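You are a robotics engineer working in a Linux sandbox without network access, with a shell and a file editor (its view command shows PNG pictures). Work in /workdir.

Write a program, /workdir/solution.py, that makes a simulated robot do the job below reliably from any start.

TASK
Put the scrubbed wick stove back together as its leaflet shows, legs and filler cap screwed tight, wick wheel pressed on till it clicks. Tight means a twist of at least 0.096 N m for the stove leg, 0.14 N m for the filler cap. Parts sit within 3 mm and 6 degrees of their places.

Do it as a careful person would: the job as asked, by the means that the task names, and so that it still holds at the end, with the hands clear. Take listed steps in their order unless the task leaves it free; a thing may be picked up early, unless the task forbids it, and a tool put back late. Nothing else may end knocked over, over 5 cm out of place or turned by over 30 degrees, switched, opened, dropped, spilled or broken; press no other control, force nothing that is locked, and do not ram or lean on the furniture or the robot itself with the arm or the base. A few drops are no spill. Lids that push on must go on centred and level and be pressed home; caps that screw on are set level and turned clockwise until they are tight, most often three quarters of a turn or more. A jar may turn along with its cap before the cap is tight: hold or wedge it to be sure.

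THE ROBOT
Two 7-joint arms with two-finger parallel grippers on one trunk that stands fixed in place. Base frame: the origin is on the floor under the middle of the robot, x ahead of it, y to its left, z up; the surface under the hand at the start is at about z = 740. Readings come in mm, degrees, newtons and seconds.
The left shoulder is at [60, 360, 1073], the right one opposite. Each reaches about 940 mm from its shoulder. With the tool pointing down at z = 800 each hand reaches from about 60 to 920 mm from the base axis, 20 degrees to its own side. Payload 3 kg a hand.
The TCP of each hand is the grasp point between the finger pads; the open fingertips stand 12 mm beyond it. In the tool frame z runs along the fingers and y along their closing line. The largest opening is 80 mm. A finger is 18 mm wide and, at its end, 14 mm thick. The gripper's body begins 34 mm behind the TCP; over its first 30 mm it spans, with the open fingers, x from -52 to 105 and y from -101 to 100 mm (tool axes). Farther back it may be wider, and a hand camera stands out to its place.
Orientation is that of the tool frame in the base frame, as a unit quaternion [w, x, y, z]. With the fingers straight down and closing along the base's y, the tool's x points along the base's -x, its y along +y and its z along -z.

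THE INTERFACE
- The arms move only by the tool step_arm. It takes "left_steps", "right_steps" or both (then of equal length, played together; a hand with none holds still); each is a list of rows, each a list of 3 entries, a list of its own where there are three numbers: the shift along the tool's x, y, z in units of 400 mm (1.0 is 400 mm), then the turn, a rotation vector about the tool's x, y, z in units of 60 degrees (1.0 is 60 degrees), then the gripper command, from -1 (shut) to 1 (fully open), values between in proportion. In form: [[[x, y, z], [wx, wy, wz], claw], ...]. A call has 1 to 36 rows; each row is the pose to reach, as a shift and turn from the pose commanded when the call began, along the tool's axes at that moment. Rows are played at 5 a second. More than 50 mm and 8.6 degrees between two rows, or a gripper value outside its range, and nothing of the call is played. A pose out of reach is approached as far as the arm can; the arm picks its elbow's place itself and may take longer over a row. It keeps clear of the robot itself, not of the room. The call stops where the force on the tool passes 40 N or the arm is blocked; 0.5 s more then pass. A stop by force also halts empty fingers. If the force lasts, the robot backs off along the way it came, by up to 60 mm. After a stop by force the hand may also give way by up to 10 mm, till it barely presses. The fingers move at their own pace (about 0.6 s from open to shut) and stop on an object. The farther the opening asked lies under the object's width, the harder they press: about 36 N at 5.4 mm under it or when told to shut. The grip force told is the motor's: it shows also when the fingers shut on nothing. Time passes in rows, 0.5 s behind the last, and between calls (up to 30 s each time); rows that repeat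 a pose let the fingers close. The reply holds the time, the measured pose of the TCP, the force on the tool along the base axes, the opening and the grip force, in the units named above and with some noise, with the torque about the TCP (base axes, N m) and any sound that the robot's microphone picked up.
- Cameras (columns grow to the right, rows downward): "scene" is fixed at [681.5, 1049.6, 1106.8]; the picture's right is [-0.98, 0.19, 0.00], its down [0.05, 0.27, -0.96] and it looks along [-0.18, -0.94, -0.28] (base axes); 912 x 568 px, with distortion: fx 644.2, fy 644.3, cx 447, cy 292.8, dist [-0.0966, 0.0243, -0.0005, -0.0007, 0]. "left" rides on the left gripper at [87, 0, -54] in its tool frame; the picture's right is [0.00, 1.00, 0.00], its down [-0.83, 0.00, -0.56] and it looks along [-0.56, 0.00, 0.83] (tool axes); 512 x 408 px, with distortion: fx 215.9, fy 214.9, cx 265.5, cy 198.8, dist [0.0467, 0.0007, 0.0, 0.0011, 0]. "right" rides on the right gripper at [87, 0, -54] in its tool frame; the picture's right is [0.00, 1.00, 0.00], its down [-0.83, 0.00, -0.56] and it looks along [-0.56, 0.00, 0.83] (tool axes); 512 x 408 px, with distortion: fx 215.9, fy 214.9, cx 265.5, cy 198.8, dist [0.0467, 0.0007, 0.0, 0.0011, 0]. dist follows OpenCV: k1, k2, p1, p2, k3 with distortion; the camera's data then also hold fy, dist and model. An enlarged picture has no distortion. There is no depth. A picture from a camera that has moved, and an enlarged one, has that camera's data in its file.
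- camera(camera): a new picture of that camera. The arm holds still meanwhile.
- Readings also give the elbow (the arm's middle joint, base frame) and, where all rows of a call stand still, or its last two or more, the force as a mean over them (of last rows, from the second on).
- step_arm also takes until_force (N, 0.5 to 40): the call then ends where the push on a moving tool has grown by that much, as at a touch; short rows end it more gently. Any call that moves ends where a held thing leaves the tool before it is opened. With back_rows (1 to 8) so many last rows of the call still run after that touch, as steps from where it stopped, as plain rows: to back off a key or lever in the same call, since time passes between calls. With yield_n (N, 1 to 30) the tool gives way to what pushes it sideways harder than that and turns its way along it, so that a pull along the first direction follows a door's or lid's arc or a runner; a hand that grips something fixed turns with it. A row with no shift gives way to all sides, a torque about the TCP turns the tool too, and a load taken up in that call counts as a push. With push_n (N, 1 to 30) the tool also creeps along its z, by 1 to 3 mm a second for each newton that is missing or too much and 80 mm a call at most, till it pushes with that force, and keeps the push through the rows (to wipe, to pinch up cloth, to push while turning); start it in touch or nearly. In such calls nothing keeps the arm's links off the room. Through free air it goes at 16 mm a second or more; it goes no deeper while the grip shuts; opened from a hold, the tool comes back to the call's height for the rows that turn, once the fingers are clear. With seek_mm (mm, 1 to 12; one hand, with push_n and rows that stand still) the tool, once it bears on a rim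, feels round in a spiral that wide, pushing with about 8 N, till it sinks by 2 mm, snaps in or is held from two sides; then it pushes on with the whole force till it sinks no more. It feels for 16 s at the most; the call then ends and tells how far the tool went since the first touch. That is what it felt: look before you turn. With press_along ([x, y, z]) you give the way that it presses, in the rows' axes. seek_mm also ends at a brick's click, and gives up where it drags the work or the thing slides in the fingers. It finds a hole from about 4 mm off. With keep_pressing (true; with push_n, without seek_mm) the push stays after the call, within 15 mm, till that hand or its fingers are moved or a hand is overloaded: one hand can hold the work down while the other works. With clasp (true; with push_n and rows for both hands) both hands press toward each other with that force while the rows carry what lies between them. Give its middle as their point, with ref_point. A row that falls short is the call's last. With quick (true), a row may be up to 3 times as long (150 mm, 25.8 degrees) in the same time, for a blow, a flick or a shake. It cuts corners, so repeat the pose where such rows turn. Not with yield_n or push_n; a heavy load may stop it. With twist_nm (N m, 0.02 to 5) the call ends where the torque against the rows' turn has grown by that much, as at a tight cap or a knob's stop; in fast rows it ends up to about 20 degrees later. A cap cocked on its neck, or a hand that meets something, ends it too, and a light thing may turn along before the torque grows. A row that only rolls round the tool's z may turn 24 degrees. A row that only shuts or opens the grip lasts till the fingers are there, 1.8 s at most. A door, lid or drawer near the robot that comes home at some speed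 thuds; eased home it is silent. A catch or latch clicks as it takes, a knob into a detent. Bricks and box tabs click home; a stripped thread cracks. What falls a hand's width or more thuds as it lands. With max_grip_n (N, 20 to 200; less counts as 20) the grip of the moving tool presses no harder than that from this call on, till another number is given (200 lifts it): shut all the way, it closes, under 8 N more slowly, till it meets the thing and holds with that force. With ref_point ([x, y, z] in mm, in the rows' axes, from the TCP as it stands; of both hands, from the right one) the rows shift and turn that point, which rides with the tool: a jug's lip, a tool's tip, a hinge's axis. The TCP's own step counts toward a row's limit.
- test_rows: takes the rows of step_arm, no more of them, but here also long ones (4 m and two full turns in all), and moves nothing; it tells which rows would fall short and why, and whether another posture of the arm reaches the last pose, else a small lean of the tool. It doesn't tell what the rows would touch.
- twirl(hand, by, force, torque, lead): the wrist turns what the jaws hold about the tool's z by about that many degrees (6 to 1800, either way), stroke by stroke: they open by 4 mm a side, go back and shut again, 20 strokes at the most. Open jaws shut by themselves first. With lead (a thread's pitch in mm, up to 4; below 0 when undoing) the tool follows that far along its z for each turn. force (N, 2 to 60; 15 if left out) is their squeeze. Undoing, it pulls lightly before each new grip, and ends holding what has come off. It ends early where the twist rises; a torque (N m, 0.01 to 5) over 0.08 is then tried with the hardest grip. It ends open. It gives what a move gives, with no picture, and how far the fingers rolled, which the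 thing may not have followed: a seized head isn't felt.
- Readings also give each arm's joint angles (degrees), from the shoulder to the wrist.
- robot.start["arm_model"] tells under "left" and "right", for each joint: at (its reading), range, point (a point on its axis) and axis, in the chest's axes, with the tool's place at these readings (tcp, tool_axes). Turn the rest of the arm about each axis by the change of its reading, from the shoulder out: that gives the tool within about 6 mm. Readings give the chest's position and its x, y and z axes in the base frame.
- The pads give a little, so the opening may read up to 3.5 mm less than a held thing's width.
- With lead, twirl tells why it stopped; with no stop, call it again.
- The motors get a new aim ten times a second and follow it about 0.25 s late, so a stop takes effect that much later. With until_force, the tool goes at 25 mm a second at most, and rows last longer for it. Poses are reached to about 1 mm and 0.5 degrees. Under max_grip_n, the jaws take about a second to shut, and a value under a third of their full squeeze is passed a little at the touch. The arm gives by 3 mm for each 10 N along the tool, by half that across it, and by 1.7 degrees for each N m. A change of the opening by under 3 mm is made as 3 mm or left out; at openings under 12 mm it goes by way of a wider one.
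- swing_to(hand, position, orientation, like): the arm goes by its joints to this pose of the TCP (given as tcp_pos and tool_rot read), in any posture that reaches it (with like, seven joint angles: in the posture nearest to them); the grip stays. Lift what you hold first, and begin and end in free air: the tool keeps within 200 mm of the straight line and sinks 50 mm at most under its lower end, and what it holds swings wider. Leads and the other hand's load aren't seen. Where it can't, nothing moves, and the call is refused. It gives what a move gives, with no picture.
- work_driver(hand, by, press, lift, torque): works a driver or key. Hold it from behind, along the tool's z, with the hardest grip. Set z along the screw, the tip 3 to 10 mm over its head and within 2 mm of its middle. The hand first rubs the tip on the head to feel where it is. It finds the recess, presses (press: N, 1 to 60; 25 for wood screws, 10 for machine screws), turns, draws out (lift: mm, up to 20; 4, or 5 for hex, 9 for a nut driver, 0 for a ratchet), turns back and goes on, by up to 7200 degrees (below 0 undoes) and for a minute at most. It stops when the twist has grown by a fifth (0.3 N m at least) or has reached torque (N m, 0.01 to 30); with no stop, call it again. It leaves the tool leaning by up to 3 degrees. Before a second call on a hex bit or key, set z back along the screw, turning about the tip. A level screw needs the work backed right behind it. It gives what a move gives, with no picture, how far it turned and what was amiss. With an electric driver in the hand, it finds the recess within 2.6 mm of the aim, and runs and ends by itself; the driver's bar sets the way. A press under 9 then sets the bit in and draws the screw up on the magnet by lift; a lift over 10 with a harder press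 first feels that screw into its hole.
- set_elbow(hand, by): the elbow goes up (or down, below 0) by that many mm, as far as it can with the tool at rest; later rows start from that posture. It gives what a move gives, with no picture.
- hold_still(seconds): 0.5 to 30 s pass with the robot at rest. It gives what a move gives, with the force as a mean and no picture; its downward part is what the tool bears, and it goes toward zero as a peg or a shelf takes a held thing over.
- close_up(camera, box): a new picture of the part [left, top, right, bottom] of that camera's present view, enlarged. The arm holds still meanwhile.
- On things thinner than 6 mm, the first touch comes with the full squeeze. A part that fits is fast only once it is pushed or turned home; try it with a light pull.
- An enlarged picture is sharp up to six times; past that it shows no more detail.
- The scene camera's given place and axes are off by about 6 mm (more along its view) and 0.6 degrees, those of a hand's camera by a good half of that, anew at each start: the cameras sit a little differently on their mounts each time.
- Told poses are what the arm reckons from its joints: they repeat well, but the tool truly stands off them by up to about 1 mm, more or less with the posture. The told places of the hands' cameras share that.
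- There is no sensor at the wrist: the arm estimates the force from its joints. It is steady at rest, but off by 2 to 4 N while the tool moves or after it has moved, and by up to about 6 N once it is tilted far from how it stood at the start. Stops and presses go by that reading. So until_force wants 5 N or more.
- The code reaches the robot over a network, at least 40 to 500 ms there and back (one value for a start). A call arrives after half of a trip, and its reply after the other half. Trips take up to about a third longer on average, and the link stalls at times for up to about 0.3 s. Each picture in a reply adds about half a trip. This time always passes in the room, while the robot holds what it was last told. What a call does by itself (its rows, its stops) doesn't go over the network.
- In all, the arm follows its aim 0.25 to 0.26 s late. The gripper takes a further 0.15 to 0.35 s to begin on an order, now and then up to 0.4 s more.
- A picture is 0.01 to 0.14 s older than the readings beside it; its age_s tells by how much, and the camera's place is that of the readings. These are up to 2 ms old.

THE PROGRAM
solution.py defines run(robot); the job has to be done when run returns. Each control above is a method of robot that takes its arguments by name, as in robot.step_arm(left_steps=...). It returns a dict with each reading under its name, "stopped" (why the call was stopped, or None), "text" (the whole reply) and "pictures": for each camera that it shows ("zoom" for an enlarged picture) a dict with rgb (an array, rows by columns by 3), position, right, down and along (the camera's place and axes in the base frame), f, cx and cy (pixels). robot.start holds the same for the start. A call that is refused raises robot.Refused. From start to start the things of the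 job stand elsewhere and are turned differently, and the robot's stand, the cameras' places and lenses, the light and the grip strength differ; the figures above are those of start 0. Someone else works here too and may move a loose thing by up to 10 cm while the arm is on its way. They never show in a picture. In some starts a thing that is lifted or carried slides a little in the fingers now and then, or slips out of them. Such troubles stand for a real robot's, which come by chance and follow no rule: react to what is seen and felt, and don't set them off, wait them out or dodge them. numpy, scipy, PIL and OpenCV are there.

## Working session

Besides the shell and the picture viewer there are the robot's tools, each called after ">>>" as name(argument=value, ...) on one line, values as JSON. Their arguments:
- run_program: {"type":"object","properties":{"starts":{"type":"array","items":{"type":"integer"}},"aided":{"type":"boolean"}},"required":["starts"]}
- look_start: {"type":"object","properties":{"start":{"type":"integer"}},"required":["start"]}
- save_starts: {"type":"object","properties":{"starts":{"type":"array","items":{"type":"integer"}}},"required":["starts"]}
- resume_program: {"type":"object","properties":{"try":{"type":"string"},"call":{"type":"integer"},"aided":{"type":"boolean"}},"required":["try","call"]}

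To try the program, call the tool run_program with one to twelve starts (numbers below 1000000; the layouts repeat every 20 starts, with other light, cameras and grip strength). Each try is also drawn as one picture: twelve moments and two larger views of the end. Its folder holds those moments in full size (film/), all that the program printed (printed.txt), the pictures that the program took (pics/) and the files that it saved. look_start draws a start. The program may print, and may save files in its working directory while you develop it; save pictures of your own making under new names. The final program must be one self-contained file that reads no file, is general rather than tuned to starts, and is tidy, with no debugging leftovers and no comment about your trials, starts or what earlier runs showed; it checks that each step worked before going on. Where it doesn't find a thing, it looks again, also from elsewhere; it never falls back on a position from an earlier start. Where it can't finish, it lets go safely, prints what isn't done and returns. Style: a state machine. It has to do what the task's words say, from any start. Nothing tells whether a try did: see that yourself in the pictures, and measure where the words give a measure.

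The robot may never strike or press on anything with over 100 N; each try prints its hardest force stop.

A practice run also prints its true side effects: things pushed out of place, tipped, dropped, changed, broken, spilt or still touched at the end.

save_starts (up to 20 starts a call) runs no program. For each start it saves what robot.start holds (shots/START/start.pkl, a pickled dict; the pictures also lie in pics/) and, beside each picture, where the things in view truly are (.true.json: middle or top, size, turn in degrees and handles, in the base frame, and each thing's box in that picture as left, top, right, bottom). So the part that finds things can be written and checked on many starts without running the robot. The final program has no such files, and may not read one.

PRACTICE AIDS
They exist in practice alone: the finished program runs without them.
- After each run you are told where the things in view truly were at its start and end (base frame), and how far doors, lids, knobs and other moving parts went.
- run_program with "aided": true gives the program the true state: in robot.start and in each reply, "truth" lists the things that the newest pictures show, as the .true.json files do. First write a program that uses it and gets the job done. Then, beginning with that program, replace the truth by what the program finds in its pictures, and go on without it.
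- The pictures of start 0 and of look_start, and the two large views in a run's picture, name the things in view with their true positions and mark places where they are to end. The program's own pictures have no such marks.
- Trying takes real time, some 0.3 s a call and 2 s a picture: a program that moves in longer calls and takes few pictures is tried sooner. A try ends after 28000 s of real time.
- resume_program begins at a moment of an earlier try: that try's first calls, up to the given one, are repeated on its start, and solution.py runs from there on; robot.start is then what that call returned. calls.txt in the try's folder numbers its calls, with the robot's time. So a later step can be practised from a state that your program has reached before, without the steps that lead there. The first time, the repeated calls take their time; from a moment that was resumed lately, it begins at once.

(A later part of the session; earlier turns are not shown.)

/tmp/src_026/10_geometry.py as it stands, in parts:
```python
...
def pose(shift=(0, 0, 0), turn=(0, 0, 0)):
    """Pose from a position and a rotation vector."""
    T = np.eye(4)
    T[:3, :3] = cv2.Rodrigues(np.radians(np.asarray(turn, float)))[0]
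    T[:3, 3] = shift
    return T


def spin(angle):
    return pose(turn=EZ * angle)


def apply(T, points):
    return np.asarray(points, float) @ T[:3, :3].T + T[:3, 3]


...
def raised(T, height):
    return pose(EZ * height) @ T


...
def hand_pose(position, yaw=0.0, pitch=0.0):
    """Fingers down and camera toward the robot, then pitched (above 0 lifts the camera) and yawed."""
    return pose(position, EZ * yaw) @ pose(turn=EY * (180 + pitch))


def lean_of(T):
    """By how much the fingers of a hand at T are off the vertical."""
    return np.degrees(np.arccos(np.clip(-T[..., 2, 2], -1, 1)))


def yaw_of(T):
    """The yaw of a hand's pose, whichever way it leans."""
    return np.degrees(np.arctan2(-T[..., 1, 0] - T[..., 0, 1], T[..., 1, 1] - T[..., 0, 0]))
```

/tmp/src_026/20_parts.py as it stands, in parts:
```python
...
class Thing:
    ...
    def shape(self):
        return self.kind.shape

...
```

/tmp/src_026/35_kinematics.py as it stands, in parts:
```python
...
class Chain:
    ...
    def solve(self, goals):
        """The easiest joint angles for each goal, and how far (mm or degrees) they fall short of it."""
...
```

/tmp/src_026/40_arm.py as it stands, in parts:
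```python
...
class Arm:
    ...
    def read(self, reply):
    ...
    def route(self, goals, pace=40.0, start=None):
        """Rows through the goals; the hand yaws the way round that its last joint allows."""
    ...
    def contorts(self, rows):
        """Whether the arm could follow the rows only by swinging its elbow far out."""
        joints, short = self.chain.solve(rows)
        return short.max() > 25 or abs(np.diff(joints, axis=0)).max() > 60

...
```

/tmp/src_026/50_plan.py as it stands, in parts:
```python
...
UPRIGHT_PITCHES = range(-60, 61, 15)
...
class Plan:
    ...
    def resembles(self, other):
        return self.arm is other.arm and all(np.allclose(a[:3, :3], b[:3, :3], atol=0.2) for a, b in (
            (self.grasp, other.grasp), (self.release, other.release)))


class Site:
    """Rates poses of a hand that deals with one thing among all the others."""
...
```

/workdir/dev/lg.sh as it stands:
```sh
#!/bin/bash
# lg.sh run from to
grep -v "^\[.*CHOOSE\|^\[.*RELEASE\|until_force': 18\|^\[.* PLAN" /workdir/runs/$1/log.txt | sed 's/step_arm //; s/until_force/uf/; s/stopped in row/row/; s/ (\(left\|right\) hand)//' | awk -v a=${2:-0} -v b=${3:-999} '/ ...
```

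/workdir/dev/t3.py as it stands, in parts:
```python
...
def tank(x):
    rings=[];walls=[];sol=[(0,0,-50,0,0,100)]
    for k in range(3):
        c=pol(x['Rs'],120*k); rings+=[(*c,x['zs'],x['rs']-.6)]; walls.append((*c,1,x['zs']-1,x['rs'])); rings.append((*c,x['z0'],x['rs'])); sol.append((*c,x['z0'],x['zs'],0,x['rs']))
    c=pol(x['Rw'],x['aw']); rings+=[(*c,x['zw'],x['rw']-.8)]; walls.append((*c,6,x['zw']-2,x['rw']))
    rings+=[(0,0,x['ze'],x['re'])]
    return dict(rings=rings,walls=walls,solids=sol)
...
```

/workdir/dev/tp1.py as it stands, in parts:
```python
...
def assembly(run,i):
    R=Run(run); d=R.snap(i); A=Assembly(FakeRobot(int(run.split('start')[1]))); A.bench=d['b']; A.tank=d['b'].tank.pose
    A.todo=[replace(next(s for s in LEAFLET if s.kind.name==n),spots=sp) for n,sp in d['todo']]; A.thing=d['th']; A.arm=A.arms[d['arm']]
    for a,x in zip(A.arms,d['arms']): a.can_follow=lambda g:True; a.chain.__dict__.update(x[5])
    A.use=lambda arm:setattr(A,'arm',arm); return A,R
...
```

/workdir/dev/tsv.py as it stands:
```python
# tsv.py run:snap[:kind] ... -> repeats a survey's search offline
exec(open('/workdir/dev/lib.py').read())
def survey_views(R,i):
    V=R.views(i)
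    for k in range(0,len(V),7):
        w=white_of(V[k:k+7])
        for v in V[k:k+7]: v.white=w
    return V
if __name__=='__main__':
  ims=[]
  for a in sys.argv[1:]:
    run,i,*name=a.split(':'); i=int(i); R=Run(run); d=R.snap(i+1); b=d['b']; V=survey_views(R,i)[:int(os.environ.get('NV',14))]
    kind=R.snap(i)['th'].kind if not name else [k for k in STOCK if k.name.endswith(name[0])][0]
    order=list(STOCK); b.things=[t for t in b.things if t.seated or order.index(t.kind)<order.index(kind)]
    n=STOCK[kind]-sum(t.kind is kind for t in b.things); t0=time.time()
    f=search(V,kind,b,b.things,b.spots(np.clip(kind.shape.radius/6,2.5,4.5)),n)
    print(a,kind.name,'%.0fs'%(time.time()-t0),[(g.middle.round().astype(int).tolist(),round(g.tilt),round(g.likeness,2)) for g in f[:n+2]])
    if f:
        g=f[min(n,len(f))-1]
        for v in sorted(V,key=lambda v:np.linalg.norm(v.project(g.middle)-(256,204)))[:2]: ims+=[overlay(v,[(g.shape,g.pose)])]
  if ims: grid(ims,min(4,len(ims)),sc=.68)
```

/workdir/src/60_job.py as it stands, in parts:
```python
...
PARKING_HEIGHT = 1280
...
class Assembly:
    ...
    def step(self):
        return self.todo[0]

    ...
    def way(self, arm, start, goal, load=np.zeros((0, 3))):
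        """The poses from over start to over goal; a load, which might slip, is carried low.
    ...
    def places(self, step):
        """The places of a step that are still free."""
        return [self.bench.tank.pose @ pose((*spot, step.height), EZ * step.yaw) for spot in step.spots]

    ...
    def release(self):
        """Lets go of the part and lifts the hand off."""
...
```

```bash
cd /workdir && W=260 dev/lg.sh 028_start403 66 92; grep -n "test_rows" runs/028_start403/log.txt | head -30; cat dev/tplan.py | head -40
```

```text
[66] #302 t664 r1839 SEAT wick holder
    #305 in hand: shift [-0.12 -0.01  0.16] turn [0.34 0.01 0.  ] support 0.89
    stove True [-0.06  0.12] yaw 0.52 support 0.95
    #307 {'uf': 7} p[422.0, -36.8, 840.8] F[0.3, 0.9, -0.9] w10.5 
    left -0.5 side [0.44 0.15] F [ 0.3  0.9 -0.9]
[68] #309 t675 r1853 VERIFY wick holder
    stove True [ 0.14 -0.2 ] yaw 0.49 support 0.96
    sits [-31.84  18.59  51.16] tilt 0.0 support 0.90 CHOOSE
[70] #313 t682 r1861 LOCATE wick holder
    at [358.44 396.93 759.08] by [-0.28 -0.19 -0.  ] tilt 0.0 like 0.97 9s
    #318 test_rows left hand would fall short: row 15, 16, 17, 18, 19, 20, 21 (row 15: the arm would meet the robot's body; short by 4.0 mm and 40.0 degrees; another pos
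    #320 test_rows left hand would fall short: row 15, 16, 17, 18, 19, 20 (row 15: the arm would meet the robot's body; short by 4.0 mm and 40.0 degrees; another posture
    left cost 7.8 yaw -94>-50 lean 15>15 home True -> PICK
[72] #321 t691 r1878 PICK wick holder
    last look [ 0.07 -0.66 -0.  ] width 10.8 joints [  12.    6.  -16.  165.   55.   20. -152.]
[73] #329 t712 r1897 CARRY wick holder
    #332 in hand: shift [ 0.02  0.24 -0.31] turn [-0.31  0.33  0.  ] support 0.93
    stove True [ 0.14 -0.41] yaw 0.44 support 0.96
[74] #332 t720 r1910 SEAT wick holder
    #335 in hand: shift [-0.1   0.1   0.01] turn [-0.11 -0.05  0.  ] support 0.93
    stove True [ 0.2  -0.14] yaw 0.39 support 0.97
    #337 {'uf': 7} p[422.5, -74.8, 836.3] F[1.3, 2.0, 0.2] w10.8 
    left 0.0 side [-0.36  0.12] F [1.3 2.  0.2]
[76] #339 t731 r1932 VERIFY wick holder
    stove True [-0.44  0.38] yaw 0.43 support 0.92
    sits [-32.28 -18.51  51.23] tilt 0.0 support 0.91 CHOOSE
[78] #343 t739 r1942 LOCATE wick holder
    #347 set_elbow {'hand': 'left', 'by': 6.83} p[374.6, 305.8, 938.6] F[0.9, 1.1, -1.4] w79.8 
    at [322.95 217.97 745.3 ] by [-0.08  0.27 -0.06] tilt 89.3 like 0.80 16s
    #350 set_elbow {'hand': 'left', 'by': 11.89} p[450.4, 364.6, 1280.9] F[0.5, 1.2, -1.7] w79.8 
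    #351 swing_to {'hand': 'left', 'position': [450.4, 364.6, 1280.9], 'orientation': [-0.0, 0.0, 1.0, 0.0], 'like': [-1.4, -28.36, 0.56, 116.06, 0.15, 92.41, -1.01]} p[450.6, 364.8, 1281.1] F[1.2, 2.4, -1.1] w79.8 
    right cost 16.0 yaw 4>-20 lean 1>0 home False -> PICK
[80] #352 t779 r2006 PICK wick holder
    #354 set_elbow {'hand': 'right', 'by': 33.02} p[311.4, 216.6, 930.5] F[-0.3, -1.2, 1.8] w20.8 
    last look [-0.98 -0.3  -0.  ] width 10.5 joints [ 61.  40.   5. 108.  -7.  32.  67.]
[81] #361 t802 r2029 CARRY wick holder
    #364 in hand: shift [-0.07  0.03  3.06] turn [-0.04 -1.07 -0.  ] support 0.91
[82] #364 t810 r2042 SEAT wick holder
    #367 in hand: shift [ 0.13 -0.02  0.13] turn [ 0.03 -0.38 -0.  ] support 0.88
    #369 {'uf': 7} p[494.8, -360.8, 766.3] F[-0.1, -2.7, 0.8] w10.5 
    left 0.5 side [-0.23  0.08] F [-0.1 -2.7  0.8]
[84] #371 t818 r2054 LOCATE wick holder
    at [ 496.12 -360.94  755.16] by [-4.88  2.06 -0.42] tilt 89.7 like 0.93 10s
    #377 test_rows left hand would fall short: row 15, 16, 17, 18, 19, 20, 21 (row 15: joint 7 at its end (1 is at the shoulder); short by 9.0 mm and 66.0 degrees; anoth
    #378 test_rows left hand would fall short: row 15, 16, 17, 18, 19, 20, 21 (row 15: joint 7 at its end (1 is at the shoulder); short by 9.0 mm and 63.0 degrees; anoth
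    #379 test_rows left hand would fall short: row 15, 16, 17, 18, 19, 20, 21 (row 15: joint 7 at its end (1 is at the shoulder); short by 11.0 mm and 74.0 degrees; anot
    right cost 13.6 yaw 80>80 lean 0>0 home False -> PICK
[86] #380 t831 r2114 PICK wick holder
    last look [-0.17  0.07 -0.  ] width 39.2 joints [ 16.  19. -12. 148.  15.  15. -91.]
[87] #388 t870 r2135 CARRY wick holder
    #391 in hand: shift [-0.11  0.23  0.18] turn [ 0.16 -0.03 -0.  ] support 0.84
[88] #391 t872 r2139 SEAT wick holder
    #394 in hand: shift [ 0.15 -0.01 -0.02] turn [ 0.33  0.08 -0.  ] support 0.78
    #396 {'uf': 7} p[502.0, -357.1, 763.2] F[0.0, -2.8, 0.5] w39.2 
    left -0.5 side [-0.3   0.01] F [ 0.  -2.8  0.5]
[90] #398 t882 r2152 LOCATE wick holder
    at [ 501.03 -364.27  755.33] by [ 0.03 -1.27 -0.25] tilt 91.1 like 0.93 11s
    #404 set_elbow {'hand': 'right', 'by': 11.84} p[449.5, -475.6, 1279.6] F[0.6, -1.5, -1.3] w80.0 
    #405 test_rows left hand would fall short: row 15, 16, 17, 18, 19, 20, 21, 22 (row 15: joint 7 at its end (1 is at the shoulder); short by 9.0 mm and 64.0 degrees; a
    #406 test_rows left hand would fall short: row 15, 16, 17, 18, 19, 20, 21, 22 (row 15: joint 7 at its end (1 is at the shoulder); short by 10.0 mm and 75.0 degrees; 
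    right cost 13.8 yaw -21>-20 lean 14>15 home False -> PICK
[92] #407 t896 r2216 PICK wick holder
    last look [-0.01  0.38 -0.  ] width 10.5 joints [ -7.  21.   5. 138.   4.  34.  14.]
192:    #318 test_rows left hand would fall short: row 15, 16, 17, 18, 19, 20, 21 (row 15: the arm would meet the robot's body; short by 4.0 mm and 40.0 degrees; another pos
193:    #320 test_rows left hand would fall short: row 15, 16, 17, 18, 19, 20 (row 15: the arm would meet the robot's body; short by 4.0 mm and 40.0 degrees; another posture
232:    #377 test_rows left hand would fall short: row 15, 16, 17, 18, 19, 20, 21 (row 15: joint 7 at its end (1 is at the shoulder); short by 9.0 mm and 66.0 degrees; anoth
233:    #378 test_rows left hand would fall short: row 15, 16, 17, 18, 19, 20, 21 (row 15: joint 7 at its end (1 is at the shoulder); short by 9.0 mm and 63.0 degrees; anoth
234:    #379 test_rows left hand would fall short: row 15, 16, 17, 18, 19, 20, 21 (row 15: joint 7 at its end (1 is at the shoulder); short by 11.0 mm and 74.0 degrees; anot
250:    #405 test_rows left hand would fall short: row 15, 16, 17, 18, 19, 20, 21, 22 (row 15: joint 7 at its end (1 is at the shoulder); short by 9.0 mm and 64.0 degrees; a
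251:    #406 test_rows left hand would fall short: row 15, 16, 17, 18, 19, 20, 21, 22 (row 15: joint 7 at its end (1 is at the shoulder); short by 10.0 mm and 75.0 degrees; 
266:    #431 test_rows left hand would fall short: row 15, 16, 17, 18, 19, 20, 21 (row 15: joint 7 at its end (1 is at the shoulder); short by 9.0 mm and 66.0 degrees; anoth
267:    #432 test_rows left hand would fall short: row 15, 16, 17, 18, 19, 20, 21 (row 15: joint 7 at its end (1 is at the shoulder); short by 11.0 mm and 74.0 degrees; anot
282:    #457 test_rows left hand would fall short: row 15, 16, 17, 18, 19, 20, 21, 22 (row 15: joint 7 at its end (1 is at the shoulder); short by 9.0 mm and 64.0 degrees; a
283:    #458 test_rows right hand would fall short: row 19, 20, 21, 22, 23, 24, 25 (row 19: joint 7 at its end (1 is at the shoulder); short by 4.0 mm and 31.0 degrees; anot
284:    #459 test_rows left hand would fall short: row 15, 16, 17, 18, 19, 20, 21, 22 (row 15: joint 7 at its end (1 is at the shoulder); short by 11.0 mm and 75.0 degrees; 
299:    #484 test_rows left hand would fall short: row 15, 16, 17, 18, 19, 20, 21 (row 15: joint 7 at its end (1 is at the shoulder); short by 9.0 mm and 65.0 degrees; anoth
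300:    #485 test_rows left hand would fall short: row 15, 16, 17, 18, 19, 20, 21 (row 15: joint 7 at its end (1 is at the shoulder); short by 11.0 mm and 75.0 degrees; anot
316:    #511 test_rows left hand would fall short: row 14, 15, 16, 17, 18, 19, 20, 21, 22 (row 14: joint 7 at its end (1 is at the shoulder); short by 10.0 mm and 69.0 degre
317:    #512 test_rows left hand would fall short: row 15, 16, 17, 18, 19, 20, 21, 22 (row 15: joint 7 at its end (1 is at the shoulder); short by 11.0 mm and 75.0 degrees; 
332:    #537 test_rows left hand would fall short: row 14, 15, 16, 17, 18, 19, 20, 21, 22 (row 14: joint 7 at its end (1 is at the shoulder); short by 10.0 mm and 68.0 degre
333:    #538 test_rows left hand would fall short: row 14, 15, 16, 17, 18, 19, 20, 21, 22 (row 14: joint 7 at its end (1 is at the shoulder); short by 11.0 mm and 79.0 degre
348:    #563 test_rows left hand would fall short: row 15, 16, 17, 18, 19, 20, 21 (row 15: joint 7 at its end (1 is at the shoulder); short by 9.0 mm and 66.0 degrees; anoth
349:    #564 test_rows left hand would fall short: row 15, 16, 17, 18, 19, 20, 21 (row 15: joint 7 at its end (1 is at the shoulder); short by 9.0 mm and 66.0 degrees; anoth
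350:    #565 test_rows left hand would fall short: row 15, 16, 17, 18, 19, 20, 21 (row 15: joint 7 at its end (1 is at the shoulder); short by 11.0 mm and 76.0 degrees; anot
365:    #590 test_rows left hand would fall short: row 14, 15, 16, 17, 18, 19, 20, 21, 22 (row 14: joint 7 at its end (1 is at the shoulder); short by 10.0 mm and 69.0 degre
366:    #591 test_rows left hand would fall short: row 14, 15, 16, 17, 18, 19, 20, 21, 22 (row 14: joint 7 at its end (1 is at the shoulder); short by 11.0 mm and 80.0 degre
exec(open('/workdir/dev/lib.py').read())
import os
class FakeRobot:
    Refused=KeyError
    def __init__(s,n): s.start=pickle.load(open(f'/workdir/shots/{n%20}/start.pkl','rb'))
def bench_of(s):
    if isinstance(s,str):
        R=Run(s); i=[k for k,x in enumerate(R.snaps) if x[1]=='CHOOSE'][0]; return R.snap(i)['b'],int(s.split('start')[1])
    D=load(s); views=D['surveyleft']+D['surveyright']; b=Bench(D['tankright'],views); fn=f'/tmp/all{s}.pkl'
    if not os.path.exists(fn):
        for kind,n in STOCK.items(): b.things+=search(views,kind,b,b.things,b.spots(np.clip(kind.shape.radius/6,2.5,4.5)),n)[:n]
        pickle.dump([(t.kind.name,t.pose,t.likeness) for t in b.things[1:]],open(fn,'wb'))
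    else: b.things+=[Thing([k for k in STOCK if k.name==n][0],T,l) for n,T,l in pickle.load(open(fn,'rb'))]
    return b,s
if __name__=='__main__':
  for s in eval(sys.argv[1]):
    b,n=bench_of(s); tank=b.tank.pose; print('==',s,tank[:2,3].round(),(b.mat-tank[:2,3]).round().tolist())
    A=Assembly(FakeRobot(n)); A.bench=b; A.tank=tank
    for a in A.arms: a.can_follow=lambda g:True
    A.use=lambda arm:setattr(A,'arm',arm); st=State.CHOOSE; loops=0
    while A.todo:
        t0=time.time()
        if st is not State.LOCATE: A.choose(); loops=0
        A.site=Site(b,A.thing); th=A.thing
        try: st=A.plan()
        except Trouble as e: print('  !!',e,th.middle.round(),round(th.tilt)); st=None
        if st is State.LOCATE: print('  clear',A.thing.kind.name); continue
        if st is State.CHOOSE: print('  postponed',th.kind.name,th.middle.round(),A.move and round(A.move.cost,1)); continue
        if st:
            m=A.move
            if m.cost>11 or th.kind is STAND or not m.homeward or len(sys.argv)>2:
                print(f'  {th.kind.name:14s} l{th.likeness:.2f} {th.middle.round()} tilt {th.tilt:3.0f} {m.arm.side[0]} cost {m.cost:4.1f} yaw {yaw_of(m.grasp):4.0f}>{yaw_of(m.release):4.0f} lean {lean_of(m.grasp):2.0f}>{lean_of(m.release):2.0f} crowd {A.site.crowding([m.grasp],m.opening)[0]} {A.site.crowding([m.release],m.width)[0]} {"" if m.homeward else "REST "+str(m.target[:2,3].round())} {time.time()-t0:.1f}s')
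            loops+=1
            if not m.homeward and loops<4: th.pose=m.target; st=State.LOCATE; continue
            th.pose=raised(m.target,-A.step.proud); i,_=A.nearest_place(th.pose)
        else: i=0; th.pose=A.places(A.step)[0]
        A.troubles=0; th.seated=True; del A.step.spots[i]; st=State.CHOOSE
        if not A.step.spots: del A.todo[0]
```

```bash
cd /workdir && cat > dev/tway.py <<'EOF'
exec(open('/workdir/dev/tp1.py').read().split("if __name__=='__main__':\n  for a in sys")[0])
run,i=sys.argv[1],int(sys.argv[2])
A,R=assembly(run,i); th=A.thing; A.site=site=Site(A.bench,th); step=A.step
print(th.middle, th.tilt, A.bench.tank.pose[:3,3], A.bench.mat, A.places(step)[0][:3,3])
for a in A.arms: print(a.side,a.chain.range.tolist(), a.chain.axes[6], a.chain.zero)
for arm in A.arms:
    arm.tool=hand_pose((450, A.tank[1,3] + arm.sign * 420, PARKING_HEIGHT)); arm.joints=arm.chain.solve([arm.tool])[0][0]
homes=[raised(T@spin(y),step.proud) for T in A.places(step) for y in range(0,360,step.kind.period or 10)]
plans=sorted(site.plans(A.arms,homes,UPRIGHT_PITCHES,True),key=lambda p:p.cost)
print(len(plans))
seen=[]
for p in plans:
    if any(p.resembles(q) for q in seen): continue
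    seen.append(p); arm=p.arm
    print(arm.side,'%.1f'%p.cost,'yaw %.0f>%.0f lean %.0f>%.0f'%(yaw_of(p.grasp),yaw_of(p.release),lean_of(p.grasp),lean_of(p.release)),p.grasp[:3,2],p.release[:3,2])
    print('  ',arm.chain.solve([p.grasp,p.release])[0].round().tolist())
    there=A.way(arm,arm.tool,p.grasp); on=A.way(arm,p.grasp,p.release,apply(p.held,th.shape.hull))
    print('  contorts',arm.contorts(there),arm.contorts(on))
    if len(sys.argv)>3:
        rows=arm.route([*there,p.grasp,*on,p.release]); stride=len(rows)//35+1; rows=rows[::-stride][::-1]
        J,sh=arm.chain.solve(rows)
        for k,(T,j,s) in enumerate(zip(rows,J,sh)): print('     ',k+1,T[:3,3].round(),'%.0f %.0f'%(yaw_of(T),lean_of(T)),j.round(),round(s))
EOF
python dev/tway.py 028_start403 85 v | head -150
```

```text
[ 496.12 -360.94  755.16] 89.73831567770678 [454.28 -55.74 749.08] [[ 341. -493.]
 [ 700.  386.]] [454.01 -18.74 801.08]
left [[-164.0, 164.0], [-99.0, 99.0], [-164.0, 164.0], [36.0, 174.0], [-164.0, 164.0], [-33.0, 179.0], [-209.0, 119.0]] [-0.  0.  1.] [  8.23 -17.57   6.71 146.4    2.6   51.07  13.02]
right [[-164.0, 164.0], [-99.0, 99.0], [-164.0, 164.0], [36.0, 174.0], [-164.0, 164.0], [-33.0, 179.0], [-209.0, 119.0]] [-0. -0. -1.] [  5.5   -0.68   4.11 118.14   0.04  62.56   9.63]
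4
left 14.7 yaw 160>-120 lean 45>45 [ 0.66 -0.24 -0.71] [-0.35 -0.61 -0.71]
   [[77.0, 72.0, -26.0, 64.0, -33.0, 20.0, -96.0], [19.0, 26.0, 15.0, 125.0, 60.0, 46.0, -137.0]]
  contorts False False
      1 [ 450.  364. 1280.] -0 0 [ -1. -29.   1. 116.   0.  92.  -1.] 0
      2 [ 452.  316. 1246.] -13 3 [  5. -31.   1. 124.   1.  84.  -8.] 0
      3 [ 455.  268. 1211.] -27 6 [ 11. -32.   1. 130.   1.  75. -15.] 0
      4 [ 457.  220. 1177.] -40 9 [ 17. -31.   2. 136.   1.  66. -21.] 0
      5 [ 459.  172. 1143.] -53 12 [ 23. -28.   2. 139.   0.  57. -28.] 0
      6 [ 462.  124. 1108.] -67 15 [ 28. -23.   3. 142.  -2.  47. -34.] 0
      7 [ 464.   76. 1074.] -80 18 [ 32. -17.   4. 142.  -6.  38. -40.] 0
      8 [ 466.   28. 1040.] -93 21 [ 35.  -9.   5. 141. -13.  30. -43.] 0
      9 [ 469.  -20. 1006.] -107 24 [ 39.  -1.   4. 137. -24.  23. -44.] 0
      10 [471. -68. 971.] -120 27 [ 47.   8.  -2. 131. -35.  19. -43.] 0
      11 [ 473. -117.  953.] -133 30 [ 56.  16.  -8. 124. -41.  18. -47.] 0
      12 [ 476. -165.  951.] -147 33 [ 62.  21. -11. 117. -43.  19. -56.] 0
      13 [ 478. -213.  948.] -160 36 [ 67.  28. -14. 108. -43.  20. -66.] 0
      14 [ 480. -261.  942.] -173 39 [ 71.  35. -17.  99. -42.  22. -77.] 0
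      15 [ 483. -309.  935.] 173 42 [ 74.  43. -18.  88. -41.  24. -90.] 0
      16 [ 485. -357.  934.] 160 45 [  74.   51.  -18.   75.  -38.   28. -103.] 0
      17 [ 485. -357.  867.] 160 45 [  76.   58.  -22.   73.  -37.   24. -100.] 0
      18 [ 485. -357.  799.] 160 45 [ 77.  67. -25.  68. -34.  21. -97.] 0
      19 [ 485. -357.  790.] 160 45 [ 77.  69. -25.  67. -34.  20. -97.] 0
      20 [ 482. -314.  817.] 170 39 [ 76.  57. -23.  85. -26.  10. -97.] 0
      21 [ 479. -270.  851.] -180 34 [  68.   45.  -14.   99.  -17.    5. -103.] 0
      22 [ 475. -227.  882.] -170 30 [  54.   35.    0.  109.   -6.    5. -110.] 0
      23 [ 472. -183.  886.] -160 29 [  36.   31.   17.  117.   10.    6. -120.] 0
      24 [ 469. -140.  900.] -150 30 [  28.   26.   24.  121.   36.   14. -135.] 0
      25 [466. -97. 898.] -140 34 [  29.   21.   18.  123.   53.   27. -142.] 0
      26 [462. -53. 896.] -130 39 [  27.   19.   13.  125.   58.   39. -139.] 0
      27 [459. -10. 892.] -120 45 [  22.   18.   11.  127.   59.   51. -133.] 0
      28 [459. -10. 838.] -120 45 [  19.   26.   15.  125.   60.   46. -137.] 0
left 14.7 yaw 160>-140 lean 45>45 [ 0.66 -0.24 -0.71] [-0.54 -0.46 -0.71]
   [[77.0, 72.0, -26.0, 64.0, -33.0, 20.0, -96.0], [19.0, 31.0, 14.0, 116.0, 43.0, 59.0, -139.0]]
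  contorts False False
      1 [ 451.  340. 1263.] -7 1 [  2. -30.   1. 120.   1.  88.  -4.] 0
      2 [ 453.  292. 1229.] -20 4 [  8. -31.   1. 127.   1.  80. -11.] 0
      3 [ 456.  244. 1194.] -33 7 [ 14. -31.   1. 133.   1.  71. -18.] 0
      4 [ 458.  196. 1160.] -47 10 [ 20. -30.   2. 138.   1.  61. -25.] 0
      5 [ 460.  148. 1126.] -60 13 [ 26. -26.   3. 141.  -1.  52. -31.] 0
      6 [ 463.  100. 1091.] -73 16 [ 30. -20.   4. 142.  -4.  42. -37.] 0
      7 [ 465.   52. 1057.] -87 19 [ 33. -13.   5. 142.  -9.  33. -42.] 0
      8 [ 467.    4. 1023.] -100 22 [ 37.  -5.   5. 139. -18.  26. -44.] 0
      9 [470. -44. 988.] -113 25 [ 43.   4.   1. 134. -30.  21. -43.] 0
      10 [472. -92. 954.] -127 28 [ 53.  13.  -6. 128. -40.  18. -44.] 0
      11 [ 474. -141.  952.] -140 31 [ 59.  18. -10. 121. -43.  18. -51.] 0
      12 [ 477. -189.  950.] -153 34 [ 65.  24. -13. 113. -43.  19. -61.] 0
      13 [ 479. -237.  945.] -167 37 [ 69.  31. -16. 104. -43.  21. -71.] 0
      14 [ 481. -285.  939.] -180 40 [ 72.  39. -17.  94. -41.  23. -83.] 0
      15 [ 484. -333.  934.] 167 43 [ 74.  46. -18.  82. -39.  26. -96.] 0
      16 [ 485. -357.  900.] 160 45 [  75.   54.  -20.   74.  -38.   26. -101.] 0
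      17 [ 485. -357.  833.] 160 45 [ 77.  63. -23.  71. -36.  22. -99.] 0
      18 [ 485. -357.  765.] 160 45 [ 77.  72. -26.  64. -33.  20. -96.] 0
      19 [ 483. -334.  792.] 164 40 [ 76.  64. -24.  76. -29.  15. -99.] 0
      20 [ 480. -288.  849.] 172 32 [  68.   48.  -14.   93.  -21.   12. -107.] 0
      21 [ 477. -242.  870.] -180 26 [  55.   38.   -0.  103.   -8.   13. -117.] 0
      22 [ 474. -196.  880.] -172 23 [  42.   33.   12.  110.    8.   17. -128.] 0
      23 [ 471. -150.  895.] -164 24 [  34.   27.   16.  114.   26.   26. -138.] 0
      24 [ 468. -104.  897.] -156 29 [  30.   24.   15.  116.   37.   38. -142.] 0
      25 [465. -58. 897.] -148 36 [  26.   23.   12.  117.   42.   51. -140.] 0
      26 [462. -12. 893.] -140 45 [  21.   24.   11.  117.   43.   64. -136.] 0
      27 [462. -12. 838.] -140 45 [  19.   31.   14.  116.   43.   59. -139.] 0
left 15.3 yaw 160>-120 lean 30>60 [ 0.47 -0.17 -0.87] [-0.43 -0.75 -0.5 ]
   [[67.0, 72.0, -11.0, 57.0, -20.0, 32.0, -118.0], [14.0, 31.0, 15.0, 122.0, 68.0, 59.0, -147.0]]
  contorts False False
      1 [ 450.  364. 1280.] -0 0 [ -1. -29.   1. 116.   0.  92.  -1.] 0
      2 [ 452.  314. 1245.] -14 2 [  5. -30.   1. 123.   1.  85.  -8.] 0
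      3 [ 455.  265. 1209.] -28 4 [ 12. -30.   1. 129.   1.  77. -15.] 0
      4 [ 457.  215. 1174.] -41 6 [ 18. -29.   2. 134.   1.  69. -22.] 0
      5 [ 460.  165. 1138.] -55 8 [ 24. -25.   2. 137.   0.  60. -29.] 0
      6 [ 462.  115. 1103.] -69 10 [ 29. -20.   3. 138.  -1.  52. -37.] 0
      7 [ 465.   66. 1067.] -83 12 [ 33. -13.   4. 137.  -4.  44. -43.] 0
      8 [ 467.   16. 1032.] -97 14 [ 37.  -5.   4. 135.  -8.  37. -50.] 0
      9 [470. -34. 996.] -110 16 [ 42.   3.   3. 131. -13.  31. -55.] 0
      10 [472. -84. 961.] -124 18 [ 47.  12.   0. 126. -19.  27. -61.] 0
      11 [ 475. -133.  946.] -138 21 [ 53.  19.  -2. 118. -22.  27. -69.] 0
      12 [ 477. -183.  945.] -152 23 [ 57.  25.  -4. 110. -23.  28. -79.] 0
      13 [ 480. -233.  942.] -165 25 [ 61.  31.  -5. 100. -23.  31. -91.] 0
      14 [ 482. -283.  937.] -179 27 [  64.   39.   -6.   89.  -23.   34. -103.] 0
      15 [ 485. -332.  934.] 167 29 [  66.   47.   -7.   75.  -22.   38. -116.] 0
      16 [ 486. -357.  900.] 160 30 [  67.   55.   -8.   66.  -22.   39. -122.] 0
      17 [ 486. -357.  833.] 160 30 [  67.   62.  -10.   64.  -21.   34. -120.] 0
      18 [ 486. -357.  765.] 160 30 [  67.   72.  -11.   57.  -20.   32. -118.] 0
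      19 [ 484. -336.  790.] 165 28 [  66.   62.   -9.   71.  -18.   25. -117.] 0
      20 [ 482. -303.  822.] 173 25 [  61.   52.   -4.   85.  -12.   19. -117.] 0
      21 [ 479. -270.  853.] -180 25 [  54.   44.    3.   96.   -5.   16. -120.] 0
      22 [ 476. -227.  883.] -170 27 [  41.   36.   15.  106.   10.   14. -128.] 0
      23 [ 473. -184.  888.] -160 31 [  29.   32.   25.  113.   30.   16. -140.] 0
      24 [ 469. -140.  900.] -150 37 [  28.   26.   21.  116.   53.   27. -150.] 0
      25 [466. -97. 899.] -140 44 [  26.   23.   16.  120.   64.   39. -152.] 0
      26 [462. -53. 895.] -130 52 [  22.   22.   13.  123.   68.   51. -148.] 0
      27 [459. -10. 891.] -120 60 [  17.   23.   11.  124.   68.   63. -142.] 0
      28 [459. -10. 837.] -120 60 [  14.   31.   15.  122.   68.   59. -147.] 0
```

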